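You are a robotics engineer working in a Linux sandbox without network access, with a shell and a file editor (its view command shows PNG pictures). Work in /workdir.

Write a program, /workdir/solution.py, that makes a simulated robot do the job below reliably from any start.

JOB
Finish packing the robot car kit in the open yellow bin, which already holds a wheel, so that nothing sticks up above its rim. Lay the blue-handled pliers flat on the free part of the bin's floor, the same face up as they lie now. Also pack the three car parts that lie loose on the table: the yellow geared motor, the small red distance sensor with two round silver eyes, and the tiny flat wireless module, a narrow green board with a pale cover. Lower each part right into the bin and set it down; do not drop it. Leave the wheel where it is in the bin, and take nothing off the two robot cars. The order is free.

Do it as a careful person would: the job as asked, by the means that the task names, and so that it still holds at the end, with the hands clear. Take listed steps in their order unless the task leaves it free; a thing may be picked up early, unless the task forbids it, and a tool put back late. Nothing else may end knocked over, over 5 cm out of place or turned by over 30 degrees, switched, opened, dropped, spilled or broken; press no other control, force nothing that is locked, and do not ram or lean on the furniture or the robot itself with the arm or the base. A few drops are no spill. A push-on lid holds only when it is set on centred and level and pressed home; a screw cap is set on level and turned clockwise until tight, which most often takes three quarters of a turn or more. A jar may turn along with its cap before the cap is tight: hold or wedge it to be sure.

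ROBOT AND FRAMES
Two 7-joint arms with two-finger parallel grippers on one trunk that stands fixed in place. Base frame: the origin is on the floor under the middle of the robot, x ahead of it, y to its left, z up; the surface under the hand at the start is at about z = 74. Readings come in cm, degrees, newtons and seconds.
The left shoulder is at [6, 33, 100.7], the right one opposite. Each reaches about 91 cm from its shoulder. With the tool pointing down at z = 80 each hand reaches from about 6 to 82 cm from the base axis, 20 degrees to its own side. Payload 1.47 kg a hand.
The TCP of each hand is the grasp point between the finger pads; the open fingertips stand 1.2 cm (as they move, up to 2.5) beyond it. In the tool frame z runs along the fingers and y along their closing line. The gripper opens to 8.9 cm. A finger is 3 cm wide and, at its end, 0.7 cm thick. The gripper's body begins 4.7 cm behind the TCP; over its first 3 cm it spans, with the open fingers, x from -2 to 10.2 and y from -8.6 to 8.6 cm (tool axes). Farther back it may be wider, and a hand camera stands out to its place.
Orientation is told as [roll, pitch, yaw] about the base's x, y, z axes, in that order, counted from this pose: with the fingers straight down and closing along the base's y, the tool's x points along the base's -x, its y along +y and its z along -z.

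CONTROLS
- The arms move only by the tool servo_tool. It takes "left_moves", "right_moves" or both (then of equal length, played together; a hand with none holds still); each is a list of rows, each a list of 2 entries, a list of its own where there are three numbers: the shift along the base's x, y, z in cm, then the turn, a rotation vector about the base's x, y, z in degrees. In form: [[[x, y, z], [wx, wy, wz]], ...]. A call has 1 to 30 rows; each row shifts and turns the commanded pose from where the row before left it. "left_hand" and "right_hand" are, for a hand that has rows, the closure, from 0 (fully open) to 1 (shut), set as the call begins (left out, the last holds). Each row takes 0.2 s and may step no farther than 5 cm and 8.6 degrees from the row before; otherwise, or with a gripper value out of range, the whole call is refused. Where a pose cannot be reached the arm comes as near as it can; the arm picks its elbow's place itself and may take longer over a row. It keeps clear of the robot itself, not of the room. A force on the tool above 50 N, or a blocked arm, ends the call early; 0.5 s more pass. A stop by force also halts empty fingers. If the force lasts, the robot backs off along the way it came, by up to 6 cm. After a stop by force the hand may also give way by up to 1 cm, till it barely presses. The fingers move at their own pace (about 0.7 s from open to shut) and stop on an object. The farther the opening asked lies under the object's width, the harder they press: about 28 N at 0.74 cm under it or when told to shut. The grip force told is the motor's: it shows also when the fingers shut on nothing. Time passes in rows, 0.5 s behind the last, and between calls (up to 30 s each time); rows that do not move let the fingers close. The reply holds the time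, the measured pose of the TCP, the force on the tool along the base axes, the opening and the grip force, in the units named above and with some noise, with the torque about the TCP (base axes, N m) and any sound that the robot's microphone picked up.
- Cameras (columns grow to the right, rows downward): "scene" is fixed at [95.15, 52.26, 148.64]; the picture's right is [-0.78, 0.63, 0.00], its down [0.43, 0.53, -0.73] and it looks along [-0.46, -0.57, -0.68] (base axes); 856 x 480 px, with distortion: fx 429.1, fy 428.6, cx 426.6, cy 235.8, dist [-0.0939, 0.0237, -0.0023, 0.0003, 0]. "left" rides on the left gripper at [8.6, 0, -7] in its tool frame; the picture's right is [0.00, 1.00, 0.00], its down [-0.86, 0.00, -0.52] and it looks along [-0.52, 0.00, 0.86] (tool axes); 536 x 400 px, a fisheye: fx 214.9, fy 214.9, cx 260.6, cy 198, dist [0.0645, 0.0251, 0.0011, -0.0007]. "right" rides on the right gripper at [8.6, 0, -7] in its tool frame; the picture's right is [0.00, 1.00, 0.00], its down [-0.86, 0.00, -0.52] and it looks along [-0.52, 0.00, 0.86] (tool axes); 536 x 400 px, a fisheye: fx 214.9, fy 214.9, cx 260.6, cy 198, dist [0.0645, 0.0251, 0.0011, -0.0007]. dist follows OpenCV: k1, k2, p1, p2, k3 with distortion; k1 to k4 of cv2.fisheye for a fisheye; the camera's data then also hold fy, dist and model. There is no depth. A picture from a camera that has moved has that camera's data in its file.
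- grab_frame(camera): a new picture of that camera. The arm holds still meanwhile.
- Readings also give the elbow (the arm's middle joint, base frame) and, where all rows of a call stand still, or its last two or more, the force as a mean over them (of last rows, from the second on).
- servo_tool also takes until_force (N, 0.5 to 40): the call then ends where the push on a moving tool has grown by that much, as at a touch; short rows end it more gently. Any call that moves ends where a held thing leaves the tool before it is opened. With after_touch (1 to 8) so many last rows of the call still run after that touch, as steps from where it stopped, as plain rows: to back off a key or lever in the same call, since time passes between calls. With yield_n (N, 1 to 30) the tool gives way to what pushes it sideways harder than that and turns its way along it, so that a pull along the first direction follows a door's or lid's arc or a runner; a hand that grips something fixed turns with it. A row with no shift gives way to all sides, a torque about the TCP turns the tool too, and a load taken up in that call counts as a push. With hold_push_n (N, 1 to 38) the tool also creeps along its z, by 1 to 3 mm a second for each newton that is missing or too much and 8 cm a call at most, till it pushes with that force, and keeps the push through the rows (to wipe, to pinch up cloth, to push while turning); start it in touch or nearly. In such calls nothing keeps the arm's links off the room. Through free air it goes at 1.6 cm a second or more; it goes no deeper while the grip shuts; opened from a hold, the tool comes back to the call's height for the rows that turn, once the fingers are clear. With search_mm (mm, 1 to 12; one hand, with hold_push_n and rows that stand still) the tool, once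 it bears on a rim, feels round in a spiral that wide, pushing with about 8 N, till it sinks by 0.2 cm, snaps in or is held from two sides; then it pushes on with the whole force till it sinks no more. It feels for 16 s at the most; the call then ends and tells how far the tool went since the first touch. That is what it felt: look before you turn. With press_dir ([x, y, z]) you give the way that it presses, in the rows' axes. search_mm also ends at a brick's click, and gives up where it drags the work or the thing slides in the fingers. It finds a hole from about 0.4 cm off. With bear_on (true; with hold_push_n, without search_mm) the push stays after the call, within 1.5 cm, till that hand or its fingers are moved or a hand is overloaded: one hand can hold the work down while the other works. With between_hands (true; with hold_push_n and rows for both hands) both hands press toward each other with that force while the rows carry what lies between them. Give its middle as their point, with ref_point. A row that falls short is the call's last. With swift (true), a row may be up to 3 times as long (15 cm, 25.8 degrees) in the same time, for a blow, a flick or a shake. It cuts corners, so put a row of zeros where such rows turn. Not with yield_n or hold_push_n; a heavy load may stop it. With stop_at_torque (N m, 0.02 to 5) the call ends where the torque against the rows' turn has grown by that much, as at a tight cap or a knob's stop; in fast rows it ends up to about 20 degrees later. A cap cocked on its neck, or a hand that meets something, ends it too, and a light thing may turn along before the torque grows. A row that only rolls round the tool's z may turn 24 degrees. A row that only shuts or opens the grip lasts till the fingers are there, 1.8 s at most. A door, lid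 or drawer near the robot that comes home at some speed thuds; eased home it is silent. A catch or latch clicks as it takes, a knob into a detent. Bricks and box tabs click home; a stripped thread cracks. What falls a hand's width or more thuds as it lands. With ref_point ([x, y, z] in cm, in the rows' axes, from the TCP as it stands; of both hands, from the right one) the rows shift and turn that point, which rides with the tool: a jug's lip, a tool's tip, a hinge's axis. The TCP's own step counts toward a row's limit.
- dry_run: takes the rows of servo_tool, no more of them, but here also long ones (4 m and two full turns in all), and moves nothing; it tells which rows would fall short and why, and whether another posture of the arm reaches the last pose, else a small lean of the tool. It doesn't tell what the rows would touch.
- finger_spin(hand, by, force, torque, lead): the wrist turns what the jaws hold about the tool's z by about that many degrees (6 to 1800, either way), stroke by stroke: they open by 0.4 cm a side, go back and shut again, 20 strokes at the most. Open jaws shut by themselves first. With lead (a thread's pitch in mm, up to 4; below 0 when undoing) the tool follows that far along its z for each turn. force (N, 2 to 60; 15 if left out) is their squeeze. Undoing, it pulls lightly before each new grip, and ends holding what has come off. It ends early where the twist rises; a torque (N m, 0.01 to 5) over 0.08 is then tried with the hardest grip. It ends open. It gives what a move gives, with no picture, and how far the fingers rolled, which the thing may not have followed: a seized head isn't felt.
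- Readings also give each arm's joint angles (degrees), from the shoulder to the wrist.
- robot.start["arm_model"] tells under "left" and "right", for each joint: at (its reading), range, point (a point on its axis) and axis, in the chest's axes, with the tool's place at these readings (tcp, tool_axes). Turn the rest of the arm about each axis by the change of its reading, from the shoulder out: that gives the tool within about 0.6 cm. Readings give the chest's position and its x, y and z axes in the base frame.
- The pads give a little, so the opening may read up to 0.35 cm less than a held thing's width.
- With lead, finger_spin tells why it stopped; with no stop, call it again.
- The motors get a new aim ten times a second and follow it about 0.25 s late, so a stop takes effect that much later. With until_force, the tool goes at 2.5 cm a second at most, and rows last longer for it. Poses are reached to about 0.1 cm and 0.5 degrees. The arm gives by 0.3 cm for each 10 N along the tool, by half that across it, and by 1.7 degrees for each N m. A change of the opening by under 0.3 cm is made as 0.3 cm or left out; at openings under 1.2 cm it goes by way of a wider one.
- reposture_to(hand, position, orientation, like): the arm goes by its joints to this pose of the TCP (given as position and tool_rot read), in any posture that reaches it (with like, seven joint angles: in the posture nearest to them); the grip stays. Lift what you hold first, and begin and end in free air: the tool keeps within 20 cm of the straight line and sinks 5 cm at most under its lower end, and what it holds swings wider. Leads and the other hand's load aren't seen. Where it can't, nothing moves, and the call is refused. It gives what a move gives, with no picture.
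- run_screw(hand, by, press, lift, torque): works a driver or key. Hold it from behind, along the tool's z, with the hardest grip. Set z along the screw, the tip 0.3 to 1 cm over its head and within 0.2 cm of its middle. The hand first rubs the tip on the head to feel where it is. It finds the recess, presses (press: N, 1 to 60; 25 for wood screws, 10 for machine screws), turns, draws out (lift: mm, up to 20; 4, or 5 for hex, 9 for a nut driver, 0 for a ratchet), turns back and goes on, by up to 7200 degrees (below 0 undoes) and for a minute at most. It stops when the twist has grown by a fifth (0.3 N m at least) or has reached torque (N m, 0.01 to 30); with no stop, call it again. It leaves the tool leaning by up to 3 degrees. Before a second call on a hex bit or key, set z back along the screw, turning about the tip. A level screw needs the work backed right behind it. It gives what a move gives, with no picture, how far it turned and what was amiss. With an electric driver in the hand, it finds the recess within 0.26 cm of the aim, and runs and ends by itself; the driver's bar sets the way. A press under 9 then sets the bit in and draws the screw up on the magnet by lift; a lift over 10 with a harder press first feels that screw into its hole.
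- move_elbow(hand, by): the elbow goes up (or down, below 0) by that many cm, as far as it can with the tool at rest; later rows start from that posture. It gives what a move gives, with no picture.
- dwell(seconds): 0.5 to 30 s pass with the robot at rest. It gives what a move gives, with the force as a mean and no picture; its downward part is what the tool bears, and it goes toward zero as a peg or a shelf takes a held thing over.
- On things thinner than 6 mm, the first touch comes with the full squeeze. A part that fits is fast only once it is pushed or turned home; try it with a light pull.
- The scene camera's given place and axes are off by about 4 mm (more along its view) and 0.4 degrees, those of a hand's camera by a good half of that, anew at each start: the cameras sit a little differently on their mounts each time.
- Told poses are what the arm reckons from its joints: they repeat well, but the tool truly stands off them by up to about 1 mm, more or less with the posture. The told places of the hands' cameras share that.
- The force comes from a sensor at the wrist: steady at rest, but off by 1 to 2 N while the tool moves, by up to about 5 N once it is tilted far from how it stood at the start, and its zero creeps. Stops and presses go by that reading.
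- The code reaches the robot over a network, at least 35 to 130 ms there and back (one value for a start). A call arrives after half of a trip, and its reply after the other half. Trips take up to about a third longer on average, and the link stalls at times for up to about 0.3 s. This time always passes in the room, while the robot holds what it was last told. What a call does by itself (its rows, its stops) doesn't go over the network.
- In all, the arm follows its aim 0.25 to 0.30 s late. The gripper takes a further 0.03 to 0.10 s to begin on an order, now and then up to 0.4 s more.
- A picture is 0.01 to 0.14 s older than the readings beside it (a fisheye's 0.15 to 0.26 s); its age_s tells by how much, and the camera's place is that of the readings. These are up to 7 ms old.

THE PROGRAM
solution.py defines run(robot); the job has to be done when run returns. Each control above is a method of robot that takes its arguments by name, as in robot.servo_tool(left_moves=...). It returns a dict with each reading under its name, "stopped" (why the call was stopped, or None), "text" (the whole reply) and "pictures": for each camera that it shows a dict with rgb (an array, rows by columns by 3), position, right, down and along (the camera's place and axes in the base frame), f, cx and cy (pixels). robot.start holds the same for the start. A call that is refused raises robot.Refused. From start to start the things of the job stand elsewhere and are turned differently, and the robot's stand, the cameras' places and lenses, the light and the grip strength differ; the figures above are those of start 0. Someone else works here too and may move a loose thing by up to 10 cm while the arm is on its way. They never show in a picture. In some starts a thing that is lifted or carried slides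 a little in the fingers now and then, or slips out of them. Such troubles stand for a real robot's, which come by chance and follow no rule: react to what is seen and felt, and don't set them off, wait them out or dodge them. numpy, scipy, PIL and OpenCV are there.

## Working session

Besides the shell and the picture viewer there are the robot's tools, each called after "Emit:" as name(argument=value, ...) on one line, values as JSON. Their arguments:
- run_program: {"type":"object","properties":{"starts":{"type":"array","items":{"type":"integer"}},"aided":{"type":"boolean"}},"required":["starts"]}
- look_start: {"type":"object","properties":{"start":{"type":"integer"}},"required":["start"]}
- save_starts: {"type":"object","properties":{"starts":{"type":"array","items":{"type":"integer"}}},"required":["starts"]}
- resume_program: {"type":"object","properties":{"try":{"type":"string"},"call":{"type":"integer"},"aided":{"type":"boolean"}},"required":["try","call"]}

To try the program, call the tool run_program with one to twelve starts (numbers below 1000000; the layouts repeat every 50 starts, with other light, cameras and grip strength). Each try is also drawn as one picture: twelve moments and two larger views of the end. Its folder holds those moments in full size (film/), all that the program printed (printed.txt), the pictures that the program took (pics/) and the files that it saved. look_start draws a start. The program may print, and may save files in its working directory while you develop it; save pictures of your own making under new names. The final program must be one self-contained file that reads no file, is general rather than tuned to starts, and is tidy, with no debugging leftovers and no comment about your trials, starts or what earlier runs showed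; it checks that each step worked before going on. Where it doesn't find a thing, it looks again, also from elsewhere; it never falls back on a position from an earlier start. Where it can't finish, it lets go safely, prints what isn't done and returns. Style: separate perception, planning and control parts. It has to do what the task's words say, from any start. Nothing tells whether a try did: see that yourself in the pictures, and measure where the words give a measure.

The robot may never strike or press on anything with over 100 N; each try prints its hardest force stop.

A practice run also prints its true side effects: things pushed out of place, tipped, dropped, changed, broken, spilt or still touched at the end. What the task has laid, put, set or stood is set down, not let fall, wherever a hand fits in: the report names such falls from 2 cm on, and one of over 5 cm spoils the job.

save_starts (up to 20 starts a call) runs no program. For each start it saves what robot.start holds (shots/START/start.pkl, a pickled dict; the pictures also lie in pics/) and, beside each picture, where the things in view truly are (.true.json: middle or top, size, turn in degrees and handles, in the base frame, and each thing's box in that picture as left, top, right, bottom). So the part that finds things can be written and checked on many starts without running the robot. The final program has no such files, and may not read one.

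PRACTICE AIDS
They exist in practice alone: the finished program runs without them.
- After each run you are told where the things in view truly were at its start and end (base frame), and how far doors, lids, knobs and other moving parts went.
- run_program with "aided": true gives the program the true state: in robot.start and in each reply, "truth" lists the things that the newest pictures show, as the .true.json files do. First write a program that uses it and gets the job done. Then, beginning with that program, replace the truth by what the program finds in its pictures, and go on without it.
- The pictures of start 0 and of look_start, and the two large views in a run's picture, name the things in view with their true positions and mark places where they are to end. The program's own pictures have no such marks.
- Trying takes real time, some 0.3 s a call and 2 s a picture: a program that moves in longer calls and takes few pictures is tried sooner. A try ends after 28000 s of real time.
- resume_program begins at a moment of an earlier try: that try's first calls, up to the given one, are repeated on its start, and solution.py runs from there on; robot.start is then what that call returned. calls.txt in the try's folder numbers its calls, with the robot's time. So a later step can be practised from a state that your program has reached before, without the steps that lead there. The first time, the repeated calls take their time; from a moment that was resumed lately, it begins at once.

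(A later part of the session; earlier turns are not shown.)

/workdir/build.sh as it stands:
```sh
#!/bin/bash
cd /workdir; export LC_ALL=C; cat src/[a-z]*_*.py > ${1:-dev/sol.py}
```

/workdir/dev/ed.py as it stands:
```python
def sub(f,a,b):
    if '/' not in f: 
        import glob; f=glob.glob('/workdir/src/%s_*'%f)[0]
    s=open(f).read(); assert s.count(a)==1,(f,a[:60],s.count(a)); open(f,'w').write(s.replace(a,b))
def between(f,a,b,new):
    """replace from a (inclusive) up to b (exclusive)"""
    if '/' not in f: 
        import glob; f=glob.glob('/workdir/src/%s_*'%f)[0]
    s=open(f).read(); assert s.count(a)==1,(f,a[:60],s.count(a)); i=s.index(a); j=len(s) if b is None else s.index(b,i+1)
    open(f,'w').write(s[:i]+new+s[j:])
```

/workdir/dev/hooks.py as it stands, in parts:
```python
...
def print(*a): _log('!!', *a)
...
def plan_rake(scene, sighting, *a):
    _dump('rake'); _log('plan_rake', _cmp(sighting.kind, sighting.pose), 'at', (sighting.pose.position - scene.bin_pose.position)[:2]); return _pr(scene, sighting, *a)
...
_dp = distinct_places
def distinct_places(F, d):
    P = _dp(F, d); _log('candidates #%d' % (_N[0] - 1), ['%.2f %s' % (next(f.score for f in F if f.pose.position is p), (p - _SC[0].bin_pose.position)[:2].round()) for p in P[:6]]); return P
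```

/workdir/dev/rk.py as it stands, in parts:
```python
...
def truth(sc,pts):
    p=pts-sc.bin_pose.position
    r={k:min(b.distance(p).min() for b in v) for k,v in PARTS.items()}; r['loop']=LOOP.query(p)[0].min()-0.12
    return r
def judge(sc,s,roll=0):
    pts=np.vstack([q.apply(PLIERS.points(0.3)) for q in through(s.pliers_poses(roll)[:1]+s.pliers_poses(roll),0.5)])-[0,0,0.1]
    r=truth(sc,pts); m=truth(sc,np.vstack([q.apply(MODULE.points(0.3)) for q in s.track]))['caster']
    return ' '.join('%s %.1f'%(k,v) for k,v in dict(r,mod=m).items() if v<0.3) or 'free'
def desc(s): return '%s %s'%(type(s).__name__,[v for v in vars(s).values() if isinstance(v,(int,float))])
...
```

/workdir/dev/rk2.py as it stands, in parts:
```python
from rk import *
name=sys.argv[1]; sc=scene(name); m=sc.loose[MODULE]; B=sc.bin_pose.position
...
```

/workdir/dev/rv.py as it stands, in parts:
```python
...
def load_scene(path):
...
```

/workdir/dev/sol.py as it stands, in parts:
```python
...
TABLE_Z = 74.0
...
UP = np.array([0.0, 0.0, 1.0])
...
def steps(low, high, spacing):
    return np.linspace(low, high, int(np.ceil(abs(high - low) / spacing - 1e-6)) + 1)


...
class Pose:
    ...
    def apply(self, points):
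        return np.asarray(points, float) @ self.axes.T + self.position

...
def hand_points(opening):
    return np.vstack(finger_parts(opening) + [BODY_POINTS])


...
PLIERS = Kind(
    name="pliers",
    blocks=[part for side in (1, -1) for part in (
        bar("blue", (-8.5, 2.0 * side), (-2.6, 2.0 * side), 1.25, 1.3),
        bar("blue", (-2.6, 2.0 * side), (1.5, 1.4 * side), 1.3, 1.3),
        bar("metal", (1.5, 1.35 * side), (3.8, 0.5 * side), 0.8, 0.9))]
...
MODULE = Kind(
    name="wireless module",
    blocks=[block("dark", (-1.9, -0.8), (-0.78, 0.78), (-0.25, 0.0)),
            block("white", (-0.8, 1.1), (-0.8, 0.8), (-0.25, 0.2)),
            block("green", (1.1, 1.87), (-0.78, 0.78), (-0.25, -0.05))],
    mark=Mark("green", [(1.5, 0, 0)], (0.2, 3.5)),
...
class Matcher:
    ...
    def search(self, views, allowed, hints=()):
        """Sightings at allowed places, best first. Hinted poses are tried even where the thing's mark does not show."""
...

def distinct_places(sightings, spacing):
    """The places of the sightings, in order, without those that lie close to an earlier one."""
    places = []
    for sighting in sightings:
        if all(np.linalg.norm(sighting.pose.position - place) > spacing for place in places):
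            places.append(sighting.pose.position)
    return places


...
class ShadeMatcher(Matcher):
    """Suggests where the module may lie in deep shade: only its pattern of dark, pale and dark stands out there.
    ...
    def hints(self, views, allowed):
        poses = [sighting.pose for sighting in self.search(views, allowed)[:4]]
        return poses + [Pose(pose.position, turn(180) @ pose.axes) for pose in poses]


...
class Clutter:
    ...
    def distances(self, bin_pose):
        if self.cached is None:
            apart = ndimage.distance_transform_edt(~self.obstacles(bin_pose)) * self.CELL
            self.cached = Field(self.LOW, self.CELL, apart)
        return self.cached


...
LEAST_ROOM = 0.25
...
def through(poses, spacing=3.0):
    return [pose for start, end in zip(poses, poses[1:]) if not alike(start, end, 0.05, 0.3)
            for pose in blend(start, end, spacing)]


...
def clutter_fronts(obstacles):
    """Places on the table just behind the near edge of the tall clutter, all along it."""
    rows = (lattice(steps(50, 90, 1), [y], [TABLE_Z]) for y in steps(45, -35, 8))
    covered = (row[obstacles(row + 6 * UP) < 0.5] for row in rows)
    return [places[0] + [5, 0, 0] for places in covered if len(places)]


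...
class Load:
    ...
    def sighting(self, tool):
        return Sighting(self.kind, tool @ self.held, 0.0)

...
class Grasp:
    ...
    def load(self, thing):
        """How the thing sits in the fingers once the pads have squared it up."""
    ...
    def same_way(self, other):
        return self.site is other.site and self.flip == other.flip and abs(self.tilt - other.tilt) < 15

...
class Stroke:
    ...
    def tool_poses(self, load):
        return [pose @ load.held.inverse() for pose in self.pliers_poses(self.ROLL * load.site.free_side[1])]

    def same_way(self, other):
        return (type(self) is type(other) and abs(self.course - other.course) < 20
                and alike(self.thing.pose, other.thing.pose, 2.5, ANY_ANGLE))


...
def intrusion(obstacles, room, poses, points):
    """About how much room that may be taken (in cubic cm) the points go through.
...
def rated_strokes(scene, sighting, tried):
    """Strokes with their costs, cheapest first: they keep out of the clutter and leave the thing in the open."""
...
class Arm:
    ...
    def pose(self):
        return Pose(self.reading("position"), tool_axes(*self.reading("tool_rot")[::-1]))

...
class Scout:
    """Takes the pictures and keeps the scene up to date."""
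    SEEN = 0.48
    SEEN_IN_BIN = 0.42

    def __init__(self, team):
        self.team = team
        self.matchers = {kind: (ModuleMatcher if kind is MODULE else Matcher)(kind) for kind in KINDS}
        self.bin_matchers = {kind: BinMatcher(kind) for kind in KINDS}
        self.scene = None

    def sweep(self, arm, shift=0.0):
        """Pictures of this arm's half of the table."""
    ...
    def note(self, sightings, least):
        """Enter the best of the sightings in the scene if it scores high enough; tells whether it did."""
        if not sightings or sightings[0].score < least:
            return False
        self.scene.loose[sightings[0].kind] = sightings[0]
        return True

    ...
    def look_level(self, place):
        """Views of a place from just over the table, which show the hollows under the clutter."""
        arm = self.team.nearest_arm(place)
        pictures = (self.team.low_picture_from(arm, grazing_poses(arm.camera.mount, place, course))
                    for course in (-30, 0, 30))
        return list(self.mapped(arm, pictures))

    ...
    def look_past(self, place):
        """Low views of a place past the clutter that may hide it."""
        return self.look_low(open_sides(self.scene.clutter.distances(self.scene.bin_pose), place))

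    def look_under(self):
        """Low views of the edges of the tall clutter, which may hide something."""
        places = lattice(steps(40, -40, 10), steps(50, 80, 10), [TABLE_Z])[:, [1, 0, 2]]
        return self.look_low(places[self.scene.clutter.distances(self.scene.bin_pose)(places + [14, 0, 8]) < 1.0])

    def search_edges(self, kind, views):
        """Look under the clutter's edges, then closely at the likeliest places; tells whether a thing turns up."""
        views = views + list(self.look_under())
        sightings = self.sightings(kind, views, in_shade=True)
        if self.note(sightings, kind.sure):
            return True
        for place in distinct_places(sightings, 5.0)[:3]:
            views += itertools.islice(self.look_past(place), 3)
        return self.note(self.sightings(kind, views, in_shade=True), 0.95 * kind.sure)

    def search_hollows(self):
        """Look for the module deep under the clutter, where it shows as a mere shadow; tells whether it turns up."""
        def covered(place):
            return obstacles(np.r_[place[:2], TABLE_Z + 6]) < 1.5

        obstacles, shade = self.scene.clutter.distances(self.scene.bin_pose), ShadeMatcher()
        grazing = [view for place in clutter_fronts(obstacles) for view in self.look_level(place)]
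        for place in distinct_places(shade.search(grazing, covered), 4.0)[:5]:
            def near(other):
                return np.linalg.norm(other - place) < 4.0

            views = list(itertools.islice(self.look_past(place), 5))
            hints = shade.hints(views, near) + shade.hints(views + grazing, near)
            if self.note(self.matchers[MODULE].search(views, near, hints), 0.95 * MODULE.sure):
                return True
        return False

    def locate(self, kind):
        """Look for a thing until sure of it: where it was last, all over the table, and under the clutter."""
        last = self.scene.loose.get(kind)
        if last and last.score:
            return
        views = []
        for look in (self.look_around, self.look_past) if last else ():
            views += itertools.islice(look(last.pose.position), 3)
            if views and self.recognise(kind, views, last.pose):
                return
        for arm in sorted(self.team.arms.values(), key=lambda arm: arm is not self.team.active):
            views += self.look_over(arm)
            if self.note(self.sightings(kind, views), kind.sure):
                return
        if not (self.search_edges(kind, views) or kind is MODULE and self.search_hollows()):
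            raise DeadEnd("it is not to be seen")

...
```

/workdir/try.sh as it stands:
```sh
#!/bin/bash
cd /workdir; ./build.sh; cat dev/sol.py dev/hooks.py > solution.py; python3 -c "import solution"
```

```bash
cd /workdir/dev && cat > e7.py <<'E'
from ed import *
between('h','    def search_edges(','    def locate(','''    def search_edges(self, kind, views):
        """Add views under the clutter's edges and of the likeliest places; tells whether a thing turns up in them."""
        views += self.look_under()
        sightings = self.sightings(kind, views, in_shade=True)
        if self.note(sightings, kind.sure):
            return True
        for place in distinct_places(sightings)[:3]:
            views += itertools.islice(self.look_past(place), 3)
        return self.note(self.sightings(kind, views, in_shade=True), 0.95 * kind.sure)

    def search_hollows(self, views):
        """Look for the flat module deep under the clutter, where it shows as little more than a shadow."""
        obstacles, shade = self.scene.clutter.distances(self.scene.bin_pose), ShadeMatcher()
        grazing = [view for place in clutter_fronts(obstacles) for view in self.look_level(place)]
        shadows = shade.search(grazing, lambda place: obstacles(np.r_[place[:2], TABLE_Z + 6]) < 1.5)
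        views, found = views + grazing, []
        for place in distinct_places(shadows)[:4]:
            def near(other):
                return np.linalg.norm(other - place) < 4.0

            views += itertools.islice(self.look_past(place), 5)
            found += self.matchers[MODULE].search(views, near, shade.hints(views, near))
            found.sort(key=lambda sighting: -sighting.score)
            if self.note(found, MODULE.sure):
                return True
        return self.note(found, self.GLIMPSED)

''')
sub('h','self.search_hollows()):','self.search_hollows(views)):')
sub('h','    SEEN_IN_BIN = 0.42\n','    GLIMPSED = 0.45\n    SEEN_IN_BIN = 0.42\n')
sub('d','def distinct_places(sightings, spacing):','def distinct_places(sightings):')
sub('d','> spacing for place in places','> 4.5 for place in places')
sub('g','steps(50, 90, 1), [y]','steps(55, 90, 1), [y]')
sub('/workdir/dev/hooks.py','def distinct_places(F, d):\n    P = _dp(F, d)','def distinct_places(F):\n    P = _dp(F)')
E
python3 e7.py; cd ..; ./build.sh; cd dev; cat > rk3.py <<'E'
from rk import *
import rk
def scene(name):
    sc=load_scene(name+'*/rake*.gz')[0]; return sc
if __name__=='__main__':
  for name in sys.argv[1:]:
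    sc=scene(name); m=sc.loose[MODULE]; t=time.time()
    print(name,(m.pose.position-sc.bin_pose.position)[:2])
    rs=rated_strokes(sc,m,[]); seen=[]
    for c,s in rs:
        if any(s.same_way(o) for o in seen): continue
        seen.append(s); print('    %.1f %s: %s'%(c,desc(s),judge(sc,s)))
        if len(seen)>=4: break
    pick,s=plan_rake(sc,m,K,[],[])
    if pick:
        ld=pick.grasp.load(sc.loose[PLIERS].pose); hp=np.vstack([q.apply(hand_points(1.4)) for q in s.tool_poses(ld)])
        print('  => %s u%.0f/%d tilt %d %s: %s | hand %.1f  %.0fs'%(pick.hand,pick.grasp.site.point[0],np.sign(pick.grasp.site.point[1]),pick.grasp.tilt,desc(s),judge(sc,s,s.ROLL*ld.site.free_side[1]),min(truth(sc,hp).values()),time.time()-t),flush=True)
    else: print('  => none')
E
python3 rk3.py 068_start90 068_start98 068_start87 068_start51 068_start128; sed 's/^from rk import \*/from rk3 import */' rk2.py > rk4.py; python3 rk4.py 068_start98
```

```text
068_start90 [51.13  1.19]
    22.1 Pull [25, 18, 8, 12, 17]: loop -0.1
    23.9 Pull [50, 18, 8, 11, 6]: loop -0.1
    25.2 Pull [5, 18, 8, 13, 6]: loop -0.1
    27.3 Sweep [60, 9, 1, 6.2, 40, 9, 8]: caster -0.6 loop 0.0
  => left u-3/-1 tilt -20 Pull [10, 15, 8, 13, 6]: loop -0.1 | hand 1.2  16s
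068_start98 [50.92  8.78]
    30.3 Pull [5, 15, 8, 14, 6]: caster 0.2
    32.0 Pull [-20, 15, 8, 13, 6]: free
    36.6 Pull [25, 18, 8, 15, 6]: caster -0.8 mod -0.6
    51.1 Sweep [-20, 15, 1, 6.2, 40, 15, 7]: caster -0.8 mod -0.8
  => left u-3/1 tilt -20 Pull [0, 12, 8, 14, 6]: nose 0.2 caster -0.1 | hand 0.6  51s
068_start87 [53.98  9.01]
    37.6 Pull [-20, 18, 8, 16, 6]: free
    51.5 Pull [0, 15, 8, 17, 6]: caster 0.0
  => right u-5/1 tilt 61 Pull [-15, 18, 8, 16, 6]: nose -0.1 | hand 1.9  16s
068_start51 [48.66 -0.57]
    14.0 Sweep [50, 15, -1, 5.2, 40, 18, 6]: loop 0.3
    15.1 Pull [-5, 18, 8, 12, 6]: loop -0.1
    15.2 Pull [15, 18, 8, 10, 6]: loop -0.1
    16.1 Sweep [30, 15, -1, 5.2, 60, 7, 6]: caster 0.2 loop 0.2
  => left u-3/-1 tilt 20 Pull [0, 15, 8, 11, 6]: loop -0.1 | hand 1.9  16s
068_start128 [50.34 -1.13]
    15.4 Pull [20, 18, 8, 9, 12]: loop -0.1
    15.9 Pull [0, 18, 8, 11, 6]: loop -0.1
    17.6 Sweep [40, 15, -1, 6.2, 40, 15, 6]: loop 0.3
    17.8 Pull [45, 15, 8, 9, 6]: loop 0.3
  => left u-3/1 tilt -20 Pull [20, 15, 8, 9, 6]: loop -0.1 | hand 2.2  18s
30.4 +34.0 Pull [10, 18, 8, 14, 6] room -0.3 graze 31 u-3/1 tilt -20: caster -0.2
32.0 +25.8 Pull [-20, 15, 8, 13, 6] room 0.0 graze 7 u-3/-1 tilt -30: free
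34.0 +34.1 Pull [20, 18, 8, 14, 6] room -0.2 graze 35 u-3/1 tilt -20: caster -0.7 mod -0.2
34.1 +28.2 Pull [0, 12, 8, 14, 6] room 0.0 graze 20 u-3/1 tilt -20: free
40.0 +36.9 Pull [30, 18, 8, 16, 6] room 0.0 graze 64 u-3/1 tilt -20: caster -0.8 mod -0.8
40.6 +28.3 Pull [-30, 15, 14, 13, 6] room 0.0 graze 19 u-3/-1 tilt -30: nose 0.1
42.0 +28.2 Pull [-10, 12, 14, 13, 6] room 0.4 graze 0 u-5/-1 tilt 55: nose 0.0
50.3 +32.9 Pull [40, 15, 8, 16, 6] room 0.0 graze 4 u-5/1 tilt 55: caster -0.8 mod -0.8
51.1 +7.2 Sweep [-20, 15, 1, 6.2, 40, 15, 7] room 1.1 graze 0 u-3/-1 tilt 48: caster -0.8 mod -0.8
54.6 +9.9 Sweep [10, 12, -1, 6.2, 60, 13, 15] room 1.1 graze 0 u-5/1 tilt 55: caster -0.8
55.9 +2.9 Sweep [-10, 15, 1, 6.2, 60, 12, 8] room 0.8 graze 0 u-3/-1 tilt -30: caster -0.8 mod -0.8
```

View /workdir/pics/a.png

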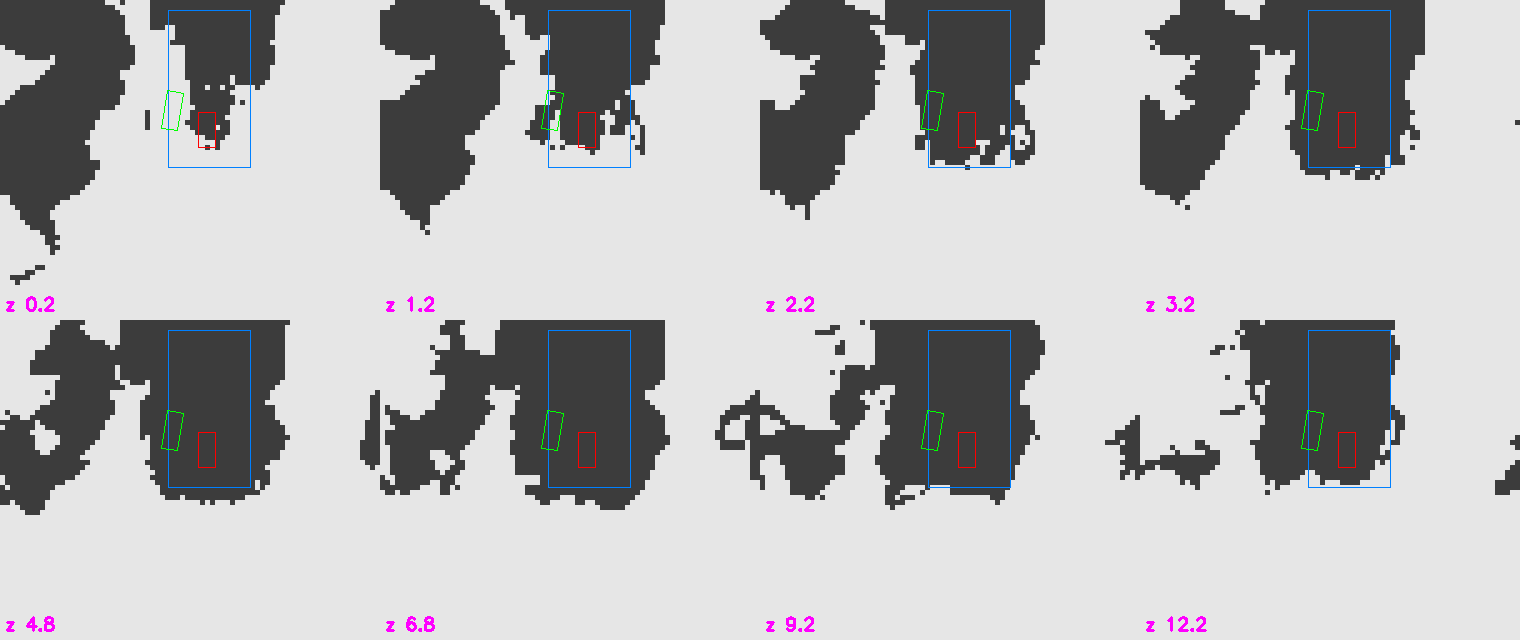

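```bash
cd /workdir/dev && cat > e8.py <<'E'
from ed import *
between('g','def intrusion(','def rated_strokes(','''def intrusion(obstacles, room, poses, points):
    """About how much room that may be taken (in cubic cm) the points go through.

    It counts the more, the deeper it lies in the clutter, and the higher: close to the table it is mostly mere shade,
    unless the table below has not been seen either.
    """
    swept = np.vstack([pose.apply(points) for pose in poses])
    cells = 0.5 * np.unique(np.round(swept[obstacles(swept) < LEAST_ROOM] / 0.5), axis=0)
    if not len(cells):
        return 0.0
    standing = obstacles(cells * [1, 1, 0] + TABLE_Z * UP) < 0.1
    weights = 0.5 + (np.minimum(room(cells), 0) / 4) ** 4 + 6.0 * np.clip(cells[:, 2] - TABLE_Z - 1.5, 0, 1)
    return (weights + KSTAND * standing).sum() / 8


''')
E
python3 e8.py; cd ..; ./build.sh; cd dev; sed -i 's/^if __name__/import os; sol.KSTAND=float(os.environ.get("K",10))\nif __name__/' rk3.py; (K=12 python3 rk3.py 068_start90 068_start98 068_start87 068_start51 068_start128 > /tmp/a.txt &  K=30 python3 rk3.py 068_start90 068_start98 068_start87 068_start51 068_start128 > /tmp/b.txt; wait); cat /tmp/a.txt; echo; cat /tmp/b.txt
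```

```text
068_start90 [51.13  1.19]
    24.8 Pull [25, 18, 8, 12, 17]: loop -0.1
    25.1 Pull [50, 18, 8, 11, 6]: loop -0.1
    32.8 Pull [5, 18, 8, 13, 6]: loop -0.1
    40.6 Sweep [60, 9, 1, 6.2, 40, 9, 8]: caster -0.6 loop 0.0
  => left u-3/1 tilt -20 Pull [50, 18, 8, 11, 6]: loop -0.1 | hand 1.3  13s
068_start98 [50.92  8.78]
    30.3 Pull [5, 15, 8, 14, 6]: caster 0.2
    32.0 Pull [-20, 15, 8, 13, 6]: free
    38.8 Pull [25, 18, 8, 15, 6]: caster -0.8 mod -0.6
    77.6 Sweep [10, 12, -1, 6.2, 60, 13, 15]: caster -0.8
  => left u-3/1 tilt -20 Pull [0, 12, 8, 14, 6]: nose 0.2 caster -0.1 | hand 0.6  49s
068_start87 [53.98  9.01]
    100.6 Pull [-20, 18, 8, 16, 6]: free
    126.7 Pull [0, 15, 8, 17, 6]: caster 0.0
  => right u-5/-1 tilt 55 Pull [-20, 18, 8, 16, 6]: free | hand -0.1  16s
068_start51 [48.66 -0.57]
    14.5 Sweep [50, 15, -1, 6.2, 40, 17, 6]: free
    15.1 Pull [-5, 18, 8, 12, 6]: loop -0.1
    15.2 Pull [15, 18, 8, 10, 6]: loop -0.1
    16.6 Pull [50, 18, 8, 8, 6]: loop -0.1
  => left u-3/-1 tilt 20 Pull [0, 15, 8, 11, 6]: loop -0.1 | hand 1.9  14s
068_start128 [50.34 -1.13]
    15.4 Pull [20, 18, 8, 9, 12]: loop -0.1
    15.9 Pull [0, 18, 8, 11, 6]: loop -0.1
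    17.8 Sweep [40, 15, -1, 6.2, 40, 15, 6]: loop 0.3
    17.8 Pull [45, 15, 8, 9, 6]: loop 0.3
  => left u-3/1 tilt -20 Pull [20, 15, 8, 9, 6]: loop -0.1 | hand 2.2  18s

068_start90 [51.13  1.19]
    26.9 Pull [45, 9, 8, 11, 6]: loop -0.1
    28.8 Pull [25, 18, 8, 12, 17]: loop -0.1
    44.3 Pull [5, 18, 8, 13, 6]: loop -0.1
    60.6 Sweep [60, 9, 1, 6.2, 40, 9, 8]: caster -0.6 loop 0.0
  => left u-3/1 tilt -20 Pull [50, 18, 8, 11, 6]: loop -0.1 | hand 1.3  11s
068_start98 [50.92  8.78]
    30.3 Pull [5, 15, 8, 14, 6]: caster 0.2
    32.0 Pull [-20, 15, 8, 13, 6]: free
    42.2 Pull [25, 18, 8, 15, 6]: caster -0.8 mod -0.6
    112.0 Sweep [10, 12, -1, 6.2, 60, 13, 15]: caster -0.8
  => left u-3/1 tilt -20 Pull [0, 12, 8, 14, 6]: nose 0.2 caster -0.1 | hand 0.6  48s
068_start87 [53.98  9.01]
    195.1 Pull [-20, 18, 8, 16, 6]: free
    239.4 Pull [0, 15, 8, 17, 6]: caster 0.0
  => right u-5/-1 tilt 55 Pull [-20, 18, 8, 16, 6]: free | hand -0.1  15s
068_start51 [48.66 -0.57]
    14.5 Sweep [50, 15, -1, 6.2, 40, 17, 6]: free
    15.1 Pull [-5, 18, 8, 12, 6]: loop -0.1
    15.2 Pull [15, 18, 8, 10, 6]: loop -0.1
    16.6 Pull [50, 18, 8, 8, 6]: loop -0.1
  => left u-3/-1 tilt 20 Pull [0, 15, 8, 11, 6]: loop -0.1 | hand 1.9  14s
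068_start128 [50.34 -1.13]
    15.4 Pull [20, 18, 8, 9, 12]: loop -0.1
    15.9 Pull [0, 18, 8, 11, 6]: loop -0.1
    17.8 Pull [45, 15, 8, 9, 6]: loop 0.3
    18.0 Sweep [40, 15, -1, 6.2, 40, 15, 6]: loop 0.3
  => left u-3/1 tilt -20 Pull [20, 15, 8, 9, 6]: loop -0.1 | hand 2.2  20s
```

```bash
cd /workdir && sed -i 's/KSTAND \* standing/10.0 * standing/' src/g_plan.py && ./try.sh
```

```text
(no output)
```

Emit:
run_program(starts=[90,97,98,87,51,128], aided=true)

```text
start 90: the program ran to its end; ended at 778 s after 458 calls; force stops 0; side effects: none; picture: runs/070_start90/film.png
truly, at the start (base frame, cm): pliers middle [50.1, 9.8, 74.8], turned -149.0 degrees; parts bin top [31.0, 15.0, 74.4], turned 0.0 degrees; wireless module middle [81.6, 16.1, 74.3], turned 103.0 degrees; parts bin middle [31.0, 15.0, 80.2], turned 0.0 degrees; geared motor middle [36.5, -25.3, 75.1], turned 125.0 degrees; distance sensor middle [64.5, 12.3, 74.9], turned -13.0 degrees; spare wheel middle [34.4, 20.5, 75.6], turned -90.0 degrees; marker pen middle [48.0, 31.0, 74.9], turned -70.0 degrees; cross screwdriver middle [47.5, 48.0, 75.5], turned -78.0 degrees; empty tape core middle [48.5, -10.5, 74.9], turned -90.0 degrees; tester plunger middle [52.5, -17.3, 75.9], slid to -0.0 (shut 0.0, open 0.8); insulating tape middle [54.0, -4.0, 74.9], turned -90.0 degrees; jumper wire middle [77.1, -7.5, 86.1]; battery tester middle [52.5, -21.5, 75.3], turned -90.0 degrees; jumper wire middle [78.8, -7.5, 86.9]; jumper wire middle [77.5, -7.9, 85.4]
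truly, at the end (base frame, cm): pliers middle [27.4, 13.5, 75.2], turned -86.0 degrees; parts bin top [31.0, 15.0, 74.4], turned 0.0 degrees; wireless module middle [34.4, 6.8, 74.7], turned 7.0 degrees; parts bin middle [31.0, 15.0, 80.2], turned 0.0 degrees; geared motor middle [34.4, 14.4, 75.5], turned 80.0 degrees; distance sensor middle [34.4, 10.8, 75.3], turned -7.0 degrees; sponge middle [38.5, -59.0, 75.6]; cross screwdriver middle [47.5, 48.0, 75.5], turned -78.0 degrees; alkaline battery middle [50.5, -45.4, 75.1], turned 0.0 degrees; rechargeable battery middle [50.5, -40.0, 75.1], turned 0.0 degrees; alkaline battery middle [51.1, -42.7, 75.1], turned 0.0 degrees; blue battery tray middle [50.5, -40.0, 75.1], turned -90.0 degrees; rechargeable battery middle [51.1, -37.3, 75.1], turned 0.0 degrees; spare wheel middle [34.4, 20.5, 75.6], turned -90.0 degrees; rechargeable battery middle [50.5, -34.6, 75.1], turned 0.0 degrees; marker pen middle [48.0, 31.0, 74.9], turned -70.0 degrees
truly, parts that move: tester plunger slides from 0 (shut) to 8 (open) mm: -0 at the start, -0 to -0 on the way, -0 at the end; test wheel turns from 0 (shut) to 360 (open) degrees: -0 at the start, -0 to -0 on the way, -0 at the end; voltage dial turns from 0 (shut) to 270 (open) degrees: 0 at the start, 0 to 0 on the way, 0 at the end; supply switch turns from -12 (shut) to 12 (open) degrees: -12 at the start, -12 to -12 on the way, -12 at the end; station switch turns from -12 (shut) to 12 (open) degrees: -12 at the start, -12 to -12 on the way, -12 at the end; caster wheel turns from 0 (shut) to 360 (open) degrees: 2.8 at the start, -1.8 to 25.1 on the way, 25.1 at the end; upload button slides from 0 (shut) to 1 (open) mm: -0 at the start, -0 to -0 on the way, -0 at the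 end; drive wheel turns from 0 (shut) to 360 (open) degrees: -0 at the start, -0 to -0 on the way, -0 at the end

start 97: the program ran to its end; ended at 2147 s after 1219 calls; force stops 0; side effects: none; picture: runs/070_start97/film.png
truly, at the start (base frame, cm): pliers middle [57.7, 13.3, 74.8], turned -2.0 degrees; parts bin top [36.0, 10.0, 74.4], turned 0.0 degrees; wireless module middle [87.3, 18.6, 74.3], turned -76.0 degrees; parts bin middle [36.0, 10.0, 80.2], turned 0.0 degrees; geared motor middle [36.9, -15.9, 75.1], turned -96.0 degrees; distance sensor middle [72.2, 8.3, 74.9], turned -46.0 degrees; spare wheel middle [39.4, 15.5, 75.6], turned -90.0 degrees; empty tape core middle [53.5, -15.5, 74.9], turned -90.0 degrees; marker pen middle [53.0, 26.0, 74.9], turned -70.0 degrees; insulating tape middle [59.0, -9.0, 74.9], turned -90.0 degrees; tester plunger middle [57.5, -22.3, 75.9], slid to -0.0 (shut 0.0, open 0.8); battery tester middle [57.5, -26.5, 75.3], turned -90.0 degrees; cross screwdriver middle [52.5, 43.0, 75.5], turned -78.0 degrees
truly, at the end (base frame, cm): pliers middle [32.4, 8.7, 75.2], turned -86.0 degrees; parts bin top [36.0, 10.0, 74.4], turned 0.0 degrees; wireless module middle [37.2, 2.4, 74.7], turned -68.0 degrees; parts bin middle [36.0, 10.0, 80.2], turned 0.0 degrees; geared motor middle [39.0, 9.1, 75.5], turned -90.0 degrees; distance sensor middle [39.4, 5.8, 75.3], turned -4.0 degrees; kitchen scale tare button middle [32.4, 68.5, 75.9], slid to -0.0 (shut 0.0, open 0.2); sponge middle [43.5, -64.0, 75.6]; cross screwdriver middle [52.5, 43.0, 75.5], turned -78.0 degrees; rechargeable battery middle [55.5, -45.0, 75.1], turned 0.0 degrees; alkaline battery middle [55.5, -50.4, 75.1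], turned 0.0 degrees; rechargeable battery middle [55.5, -39.6, 75.1], turned 0.0 degrees; alkaline battery middle [56.1, -47.7, 75.1], turned 0.0 degrees; blue battery tray middle [55.5, -45.0, 75.1], turned -90.0 degrees; rechargeable battery middle [56.1, -42.3, 75.1], turned 0.0 degrees
truly, parts that move: tester plunger slides from 0 (shut) to 8 (open) mm: -0 at the start, -0 to -0 on the way, -0 at the end; kitchen scale tare button slides from 0 (shut) to 2 (open) mm: -0 at the start, -0 to -0 on the way, -0 at the end; test wheel turns from 0 (shut) to 360 (open) degrees: -0 at the start, -0 to -0 on the way, -0 at the end; voltage dial turns from 0 (shut) to 270 (open) degrees: 0 at the start, 0 to 0 on the way, 0 at the end; supply switch turns from -12 (shut) to 12 (open) degrees: -12 at the start, -12 to -12 on the way, -12 at the end; upload button slides from 0 (shut) to 1 (open) mm: -0 at the start, -0 to -0 on the way, -0 at the end; caster wheel turns from 0 (shut) to 360 (open) degrees: 2.8 at the start, -6.5 to 3.6 on the way, 3.6 at the end; drive wheel turns from 0 (shut) to 360 (open) degrees: -0 at the start, -0 to -0 on the way, -0 at the end

start 98: the program ran to its end; ended at 873 s after 440 calls; force stops 0; side effects: none; picture: runs/070_start98/film.png
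truly, at the start (base frame, cm): pliers middle [52.8, 9.0, 74.8], turned 178.0 degrees; parts bin top [31.0, 15.0, 74.4], turned 0.0 degrees; wireless module middle [81.8, 24.3, 74.3], turned -10.0 degrees; parts bin middle [31.0, 15.0, 80.2], turned 0.0 degrees; geared motor middle [37.2, -6.6, 75.1], turned -135.0 degrees; distance sensor middle [62.1, -18.5, 74.9], turned -79.0 degrees; spare wheel middle [34.4, 20.5, 75.6], turned -90.0 degrees; marker pen middle [48.0, 31.0, 74.9], turned -70.0 degrees; empty tape core middle [48.5, -10.5, 74.9], turned -90.0 degrees; tester plunger middle [52.5, -17.3, 75.9], slid to -0.0 (shut 0.0, open 0.8); insulating tape middle [54.0, -4.0, 74.9], turned -90.0 degrees; battery tester middle [52.5, -21.5, 75.3], turned -90.0 degrees
truly, at the end (base frame, cm): pliers middle [27.4, 13.4, 75.2], turned -85.0 degrees; parts bin top [31.0, 15.0, 74.4], turned 0.0 degrees; wireless module middle [81.8, 24.3, 74.3], turned -10.0 degrees; parts bin middle [31.0, 15.0, 80.2], turned 0.0 degrees; geared motor middle [34.4, 13.8, 75.5], turned 138.0 degrees; distance sensor middle [34.4, 8.0, 75.3], turned -174.0 degrees; sponge middle [38.5, -59.0, 75.6]; cross screwdriver middle [47.5, 48.0, 75.5], turned -78.0 degrees; alkaline battery middle [50.5, -45.4, 75.1], turned 0.0 degrees; rechargeable battery middle [50.5, -40.0, 75.1], turned 0.0 degrees; alkaline battery middle [51.1, -42.7, 75.1], turned 0.0 degrees; blue battery tray middle [50.5, -40.0, 75.1], turned -90.0 degrees; rechargeable battery middle [51.1, -37.3, 75.1], turned 0.0 degrees; spare wheel middle [34.4, 20.5, 75.6], turned -90.0 degrees; rechargeable battery middle [50.5, -34.6, 75.1], turned 0.0 degrees; marker pen middle [48.0, 31.0, 74.9], turned -70.0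 degrees
truly, parts that move: tester plunger slides from 0 (shut) to 8 (open) mm: -0 at the start, -0 to -0 on the way, -0 at the end; test wheel turns from 0 (shut) to 360 (open) degrees: -0 at the start, -0 to -0 on the way, -0 at the end; voltage dial turns from 0 (shut) to 270 (open) degrees: 0 at the start, 0 to 0 on the way, 0 at the end; supply switch turns from -12 (shut) to 12 (open) degrees: -12 at the start, -12 to -12 on the way, -12 at the end; station switch turns from -12 (shut) to 12 (open) degrees: -12 at the start, -12 to -12 on the way, -12 at the end; temperature dial turns from 0 (shut) to 270 (open) degrees: 0 at the start, 0 to 0 on the way, 0 at the end; caster wheel turns from 0 (shut) to 360 (open) degrees: 2.8 at the start, 2.8 to 2.8 on the way, 2.8 at the end; upload button slides from 0 (shut) to 1 (open) mm: -0 at the start, -0 to -0 on the way, -0 at the end

start 87: the program ran to its end; ended at 873 s after 513 calls; force stops 0; side effects: none; picture: runs/070_start87/film.png
truly, at the start (base frame, cm): pliers middle [55.9, 9.6, 74.8], turned -85.0 degrees; parts bin top [31.0, -5.0, 74.4], turned 0.0 degrees; wireless module middle [84.8, 4.0, 74.3], turned 28.0 degrees; parts bin middle [31.0, -5.0, 80.2], turned 0.0 degrees; geared motor middle [45.8, -22.5, 75.1], turned -58.0 degrees; distance sensor middle [64.9, -23.4, 74.9], turned 157.0 degrees; spare wheel middle [34.4, 0.5, 75.6], turned -90.0 degrees; marker pen middle [48.0, 11.0, 74.9], turned -70.0 degrees; empty tape core middle [48.5, -30.5, 74.9], turned -90.0 degrees; cross screwdriver middle [47.5, 28.0, 75.5], turned -78.0 degrees; tester plunger middle [52.5, -37.3, 75.9], slid to -0.0 (shut 0.0, open 0.8); insulating tape middle [54.0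, -24.0, 74.9], turned -90.0 degrees; battery tester middle [52.5, -41.5, 75.3], turned -90.0 degrees
truly, at the end (base frame, cm): pliers middle [28.9, -6.7, 75.2], turned 85.0 degrees; parts bin top [31.0, -5.0, 74.4], turned 0.0 degrees; wireless module middle [34.6, -12.8, 74.7], turned -165.0 degrees; parts bin middle [31.0, -5.0, 80.2], turned 0.0 degrees; geared motor middle [34.3, -5.9, 75.5], turned 90.0 degrees; distance sensor middle [34.6, -9.5, 75.3], turned -4.0 degrees; kitchen scale tare button middle [27.4, 53.5, 75.9], slid to -0.0 (shut 0.0, open 0.2); kitchen scale middle [36.0, 59.0, 74.9], turned -90.0 degrees; rechargeable battery middle [50.5, -54.6, 75.1], turned 0.0 degrees; tester plunger middle [52.5, -37.3, 75.9], slid to -0.0 (shut 0.0, open 0.8); cross screwdriver middle [47.5, 28.0, 75.5], turned -78.0 degrees; alkaline battery middle [53.0, 45.5, 75.1], turned -12.0 degrees; battery tester middle [52.5, -41.5, 75.3], turned -90.0 degrees; grey recycling tray middle [52.5, 44.0, 75.1], turned -90.0 degrees; empty tape core middle [48.5, -30.5, 74.9], turned -90.0 degrees; rechargeable battery middle [51.1, -57.3, 75.1], turned 0.0 degrees
truly, parts that move: tester plunger slides from 0 (shut) to 8 (open) mm: -0 at the start, -0 to -0 on the way, -0 at the end; kitchen scale tare button slides from 0 (shut) to 2 (open) mm: -0 at the start, -0 to -0 on the way, -0 at the end; test wheel turns from 0 (shut) to 360 (open) degrees: -0 at the start, -0 to -0 on the way, -0 at the end; upload button slides from 0 (shut) to 1 (open) mm: -0 at the start, -0 to -0 on the way, -0 at the end; caster fork turns from 0 (shut) to 360 (open) degrees: -0.3 at the start, -0.3 to -0.3 on the way, -0.3 at the end; caster wheel turns from 0 (shut) to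 360 (open) degrees: 2.8 at the start, -14.5 to 2.8 on the way, -5.8 at the end; drive wheel turns from 0 (shut) to 360 (open) degrees: -0 at the start, -0 to -0 on the way, -0 at the end

start 51: the program ran to its end; ended at 665 s after 379 calls; force stops 0; side effects: none; picture: runs/070_start51/film.png
truly, at the start (base frame, cm): pliers middle [55.8, 16.2, 74.8], turned 180.0 degrees; parts bin top [31.0, 15.0, 74.4], turned 0.0 degrees; wireless module middle [79.6, 14.2, 74.3], turned 12.0 degrees; parts bin middle [31.0, 15.0, 80.2], turned 0.0 degrees; geared motor middle [37.5, -11.6, 75.1], turned 157.0 degrees; distance sensor middle [61.4, 0.4, 74.9], turned 161.0 degrees; spare wheel middle [34.4, 20.5, 75.6], turned -90.0 degrees; marker pen middle [48.0, 31.0, 74.9], turned -70.0 degrees; empty tape core middle [48.5, -10.5, 74.9], turned -90.0 degrees; tester plunger middle [52.5, -17.3, 75.9], slid to -0.0 (shut 0.0, open 0.8); battery tester middle [52.5, -21.5, 75.3], turned -90.0 degrees; cross screwdriver middle [47.5, 48.0, 75.5], turned -78.0 degrees; insulating tape middle [54.0, -4.0, 74.9], turned -90.0 degrees
truly, at the end (base frame, cm): pliers middle [27.3, 13.2, 75.2], turned -84.0 degrees; parts bin top [31.0, 15.0, 74.4], turned 0.0 degrees; wireless module middle [32.3, 6.7, 74.7], turned 92.0 degrees; parts bin middle [31.0, 15.0, 80.2], turned 0.0 degrees; geared motor middle [34.2, 14.3, 75.5], turned -90.0 degrees; distance sensor middle [34.4, 10.8, 75.3], turned -4.0 degrees; sponge middle [38.5, -59.0, 75.6]; cross screwdriver middle [47.5, 48.0, 75.5], turned -78.0 degrees; alkaline battery middle [50.5, -45.4, 75.1], turned 0.0 degrees; rechargeable battery middle [50.5, -40.0, 75.1], turned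 0.0 degrees; alkaline battery middle [51.1, -42.7, 75.1], turned 0.0 degrees; blue battery tray middle [50.5, -40.0, 75.1], turned -90.0 degrees; rechargeable battery middle [51.1, -37.3, 75.1], turned 0.0 degrees; spare wheel middle [34.4, 20.5, 75.6], turned -90.0 degrees; rechargeable battery middle [50.5, -34.6, 75.1], turned 0.0 degrees; marker pen middle [48.0, 31.0, 74.9], turned -70.0 degrees
truly, parts that move: tester plunger slides from 0 (shut) to 8 (open) mm: -0 at the start, -0 to -0 on the way, -0 at the end; test wheel turns from 0 (shut) to 360 (open) degrees: -0 at the start, -0 to -0 on the way, -0 at the end; voltage dial turns from 0 (shut) to 270 (open) degrees: 0 at the start, 0 to 0 on the way, 0 at the end; supply switch turns from -12 (shut) to 12 (open) degrees: -12 at the start, -12 to -12 on the way, -12 at the end; station switch turns from -12 (shut) to 12 (open) degrees: -12 at the start, -12 to -12 on the way, -12 at the end; temperature dial turns from 0 (shut) to 270 (open) degrees: 0 at the start, 0 to 0 on the way, 0 at the end; run button slides from 0 (shut) to 2 (open) mm: -0 at the start, -0 to -0 on the way, -0 at the end; upload button slides from 0 (shut) to 1 (open) mm: -0 at the start, -0 to -0 on the way, -0 at the end

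start 128: the program ran to its end; ended at 771 s after 457 calls; force stops 0; side effects: none; picture: runs/070_start128/film.png
truly, at the start (base frame, cm): pliers middle [50.8, 11.9, 74.8], turned -20.0 degrees; parts bin top [31.0, 15.0, 74.4], turned 0.0 degrees; wireless module middle [81.0, 13.6, 74.3], turned -91.0 degrees; parts bin middle [31.0, 15.0, 80.2], turned 0.0 degrees; geared motor middle [28.2, -22.1, 75.1], turned 11.0 degrees; distance sensor middle [64.0, 11.7, 74.9], turned 145.0 degrees; spare wheel middle [34.4, 20.5, 75.6], turned -90.0 degrees; marker pen middle [48.0, 31.0, 74.9], turned -70.0 degrees; empty tape core middle [48.5, -10.5, 74.9], turned -90.0 degrees; tester plunger middle [52.5, -17.3, 75.9], slid to -0.0 (shut 0.0, open 0.8); cross screwdriver middle [47.5, 48.0, 75.5], turned -78.0 degrees
truly, at the end (base frame, cm): pliers middle [27.4, 13.3, 75.2], turned -86.0 degrees; parts bin top [31.0, 15.0, 74.4], turned 0.0 degrees; wireless module middle [32.1, 7.1, 74.7], turned -106.0 degrees; parts bin middle [31.0, 15.0, 80.2], turned 0.0 degrees; geared motor middle [34.6, 13.9, 75.5], turned 90.0 degrees; distance sensor middle [34.7, 10.5, 75.3], turned -4.0 degrees; sponge middle [38.5, -59.0, 75.6]; cross screwdriver middle [47.5, 48.0, 75.5], turned -78.0 degrees; alkaline battery middle [50.5, -45.4, 75.1], turned 0.0 degrees; rechargeable battery middle [50.5, -40.0, 75.1], turned 0.0 degrees; alkaline battery middle [51.1, -42.7, 75.1], turned 0.0 degrees; blue battery tray middle [50.5, -40.0, 75.1], turned -90.0 degrees; spare wheel middle [34.4, 20.5, 75.6], turned -90.0 degrees; rechargeable battery middle [51.1, -37.3, 75.1], turned 0.0 degrees; marker pen middle [48.0, 31.0, 74.9], turned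 -70.0 degrees; rechargeable battery middle [50.5, -34.6, 75.1], turned 0.0 degrees
truly, parts that move: tester plunger slides from 0 (shut) to 8 (open) mm: -0 at the start, -0 to -0 on the way, -0 at the end; test wheel turns from 0 (shut) to 360 (open) degrees: -0 at the start, -0 to -0 on the way, -0 at the end; voltage dial turns from 0 (shut) to 270 (open) degrees: 0 at the start, 0 to 0 on the way, 0 at the end; supply switch turns from -12 (shut) to 12 (open) degrees: -12 at the start, -12 to -12 on the way, -12 at the end; station switch turns from -12 (shut) to 12 (open) degrees: -12 at the start, -12 to -12 on the way, -12 at the end; temperature dial turns from 0 (shut) to 270 (open) degrees: 0 at the start, 0 to 0 on the way, 0 at the end; caster fork turns from 0 (shut) to 360 (open) degrees: -0.3 at the start, -2.8 to -0.3 on the way, -2.8 at the end; caster wheel turns from 0 (shut) to 360 (open) degrees: 2.8 at the start, 1.6 to 2.8 on the way, 1.7 at the end
```

```bash
cd /workdir/runs; for s in 90 97 98 87 51 128; do echo == $s; grep "!!\|search\|candid\|plan_rake\|setback\|pushes" 070_start$s/log.txt | cut -c1-200; done
```

```text
== 90
[189|122] search_edges True #32
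[189|122] search #12-32 0.70 [82.16 16.23]
[387|205] plan_rake err [ 0.56  0.13 -0.05] -12 tilt 0/0 at [51.26  1.16]
[423|217] !! RAKE l u-3 tilt -13 Pull [10, 15, 8, 13, 6] from [82.2 16.2] to [67.4 13.6]
[503|333] pushes [0.  0.  0.  0.  0.  0.  0.  0.  0.  0.  0.  0.  0.  0.  0.  0.  0.  0.  0.  0.  0.  0.1 0.3 0.4 0.3 0.3 0.3 0.3 0.3 0.3 0.3 0.3 0.3 0.3 0.3 0.3 0.3 0.3 0.3 0.3 0.3 0.3
[503|334] !! car moved max 0.4 end 0.3
[535|354] search #52-54 0.86 [69.55 14.06]
[657|406] search #64-66 0.91 [50.76  9.66]
[778|458] !! Everything is packed.
== 97
[165|108] candidates #29 ['0.44 [48. 20.]', '0.38 [43. 30.]', '0.37 [ 49. -31.]', '0.33 [ 54. -29.]', '0.33 [ 53. -64.]', '0.32 [16. 21.]']
[263|156] search_edges False #38
[463|248] candidates #56 ['0.80 [26. 44.]', '0.74 [52.  9.]', '0.70 [ 51. -15.]', '0.66 [42. 31.]', '0.64 [54. 15.]', '0.57 [ 49. -45.]']
[608|324] search_hollows True #71
[608|324] search #12-71 0.52 [87.94 18.5 ]
[780|401] plan_rake err [ 0.64 -0.1  -0.05] 11 tilt 0/0 at [51.93  8.46]
[845|419] !! LAID READY left 1.92 48 -10 0.00 [67.29 21.76]
[927|466] search #97-99 0.91 [67.57 21.68]
[956|481] plan_rake err [ 0.64 -0.1  -0.05] 11 tilt 0/0 at [51.93  8.46]
[1008|493] !! RAKE l u-3 tilt 40 Pull [-10, 12, 8, 14, 6] from [87.9 18.5] to [76.1 20.6]
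[1074|602] pushes [0. 0. 0. 0. 0. 0. 0. 0. 0. 0. 0. 0. 0. 0. 0. 0. 0. 0. 0. 0. 0. 0. 0. 0. 0. 0. 0. 0. 0. 0. 0. 0. 0. 0. 0. 0. 0. 0. 0. 0. 0. 0. 0. 0. 0. 0. 0. 0. 0. 0. 0. 0.]
[1074|603] !! car moved max 0.0 end 0.0
[1238|715] candidates #130 ['0.42 [47. 20.]', '0.39 [ 49. -31.]', '0.38 [72. 10.]', '0.37 [67. 18.]', '0.36 [ 43. -25.]', '0.36 [ 53. -64.]']
[1332|763] search_edges False #139
[1554|864] candidates #159 ['0.74 [52.  9.]', '0.69 [ 51. -15.]', '0.64 [50.  5.]', '0.63 [ 49. -45.]', '0.63 [54. 16.]', '0.55 [53. -3.]']
[1600|890] search_hollows True #164
[1600|890] search #106-164 0.59 [87.66 18.49]
[1684|937] search #174-176 0.90 [70.31 15.53]
[1714|952] plan_rake err [ 0.76 -0.11 -0.05] 14 tilt 0/0 at [51.64  8.45]
[1764|964] !! RAKE l u-3 tilt -13 Pull [-15, 12, 8, 13, 6] from [87.7 18.5] to [76.1 21.6]
[1831|1071] pushes [0.  0.  0.  0.  0.  0.  0.  0.  0.  0.  0.  0.  0.  0.  0.  0.  0.  0.  0.  0.  0.  0.2 0.  0.  0.  0.  0.  0.  0.  0.  0.  0.  0.  0.  0.  0.  0.  0.  0.  0.  0.  0.
[1831|1072] !! car moved max 0.2 end 0.0
[1861|1091] search #183-185 0.78 [75.85 21.58]
[1933|1119]   setback the fingers closed to 0.0 cm in pinch
[1938|1122] !! wireless module: the fingers closed to 0.0 cm
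[1951|1133] search #193-195 0.78 [75.66 21.35]
[2028|1167] search #199-201 0.92 [68.97 15.95]
[2147|1219] !! Everything is packed.
== 98
[179|112] candidates #30 ['0.45 [48. 19.]', '0.35 [ 49. -41.]', '0.33 [15. 21.]', '0.32 [ 54. -25.]', '0.31 [ 70. -33.]', '0.27 [ 53. -33.]']
[268|155] search_edges False #38
[506|261] candidates #59 ['0.81 [51. 10.]', '0.69 [ 51. -15.]', '0.68 [52. 16.]', '0.63 [49.  4.]', '0.57 [ 53. -20.]', '0.54 [ 49. -43.]']
[682|362] search_hollows False #79
[682|362]   setback it is not to be seen in search
[682|362] search #12-79 -
[682|362] !! wireless module: it is not to be seen
[873|440] !! Not done: wireless module
== 87
[181|117] search_edges True #31
[181|117] search #12-31 0.70 [85.11  4.04]
[276|155] plan_rake err [ 0.31  0.04 -0.05] -4 tilt 0/0 at [53.96  9.01]
[339|174] !! LAID READY right -2.0 55 -20 0.00 [61.24 24.66]
[414|216] search #50-52 0.88 [61.42 25.07]
[446|231] plan_rake err [ 0.31  0.04 -0.05] -4 tilt 0/0 at [53.96  9.01]
[487|244] !! RAKE r u-5 tilt 45 Pull [-20, 18, 8, 15, 6] from [85.1  4. ] to [68.2 10.2]
[567|377] pushes [0.  0.  0.  0.  0.  0.  0.  0.  0.  0.  0.  0.  0.  0.  0.  0.  0.  0.  0.  0.  0.  0.  0.  0.  0.4 0.8 0.3 0.1 0.1 0.1 0.1 0.1 0.1 0.1 0.1 0.1 0.1 0.1 0.1 0.1 0.1 0.1
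[567|378] !! car moved max 0.8 end 0.1
[575|382]   setback reposture_to was refused: it found no way there; nothing mov in carry
[608|400] search #59-61 0.83 [69.61 10.32]
[689|436] search #65-67 0.92 [68.84 -9.73]
[844|501] !! load corrected by [-1.01 -0.23 -0.02] 0.0
[873|513] !! Everything is packed.
== 51
[276|125] plan_rake err [ 0.24  0.15 -0.05] -3 tilt 0/0 at [48.67 -0.61]
[307|137] !! RAKE l u-3 tilt 12 Pull [0, 15, 8, 11, 6] from [79.8 14.3] to [64.8 14.3]
[384|247] pushes [0. 0. 0. 0. 0. 0. 0. 0. 0. 0. 0. 0. 0. 0. 0. 0. 0. 0. 0. 0. 0. 0. 0. 0. 0. 0. 0. 0. 0. 0. 0. 0. 0. 0. 0. 0. 0. 0. 0. 0. 0. 0. 0. 0. 0. 0. 0. 0. 0. 0. 0. 0.]
[384|248] !! car moved max 0.0 end 0.0
[429|270] search #32-34 0.76 [70.28 15.41]
[503|304] search #38-40 0.92 [52.44 11.08]
[587|340]   setback the fingers closed to 0.0 cm in pinch
[591|342] !! geared motor: the fingers closed to 0.0 cm
[603|353] search #45-47 0.71 [28.42 -7.58]
[665|379] !! Everything is packed.
== 128
[203|98] !! load corrected by [-0.92 -0.2  -0.18] 0.0
[260|124] plan_rake err [ 0.47  0.29 -0.05] -2 tilt 0/0 at [50.34 -1.13]
[314|142] !! LAID READY left 1.92 -20 20 0.00 [59.85 12.74]
[406|199] search #41-43 0.91 [60.05 12.82]
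[434|214] plan_rake err [ 0.47  0.29 -0.05] -2 tilt 0/0 at [50.34 -1.13]
[461|226] !! RAKE l u-3 tilt -12 Pull [20, 15, 8, 10, 6] from [81.5 13.9] to [67.4  8.8]
[522|333] pushes [0. 0. 0. 0. 0. 0. 0. 0. 0. 0. 0. 0. 0. 0. 0. 0. 0. 0. 0. 0. 0. 0. 0. 0. 0. 0. 0. 0. 0. 0. 0. 0. 0. 0. 0. 0. 0. 0. 0. 0. 0. 0. 0. 0. 0. 0. 0. 0. 0. 0. 0.]
[522|334] !! car moved max 0.0 end 0.0
[550|353] search #50-52 0.75 [74.38 11.08]
[650|405] search #62-64 0.91 [58.6  12.77]
[771|457] !! Everything is packed.
```

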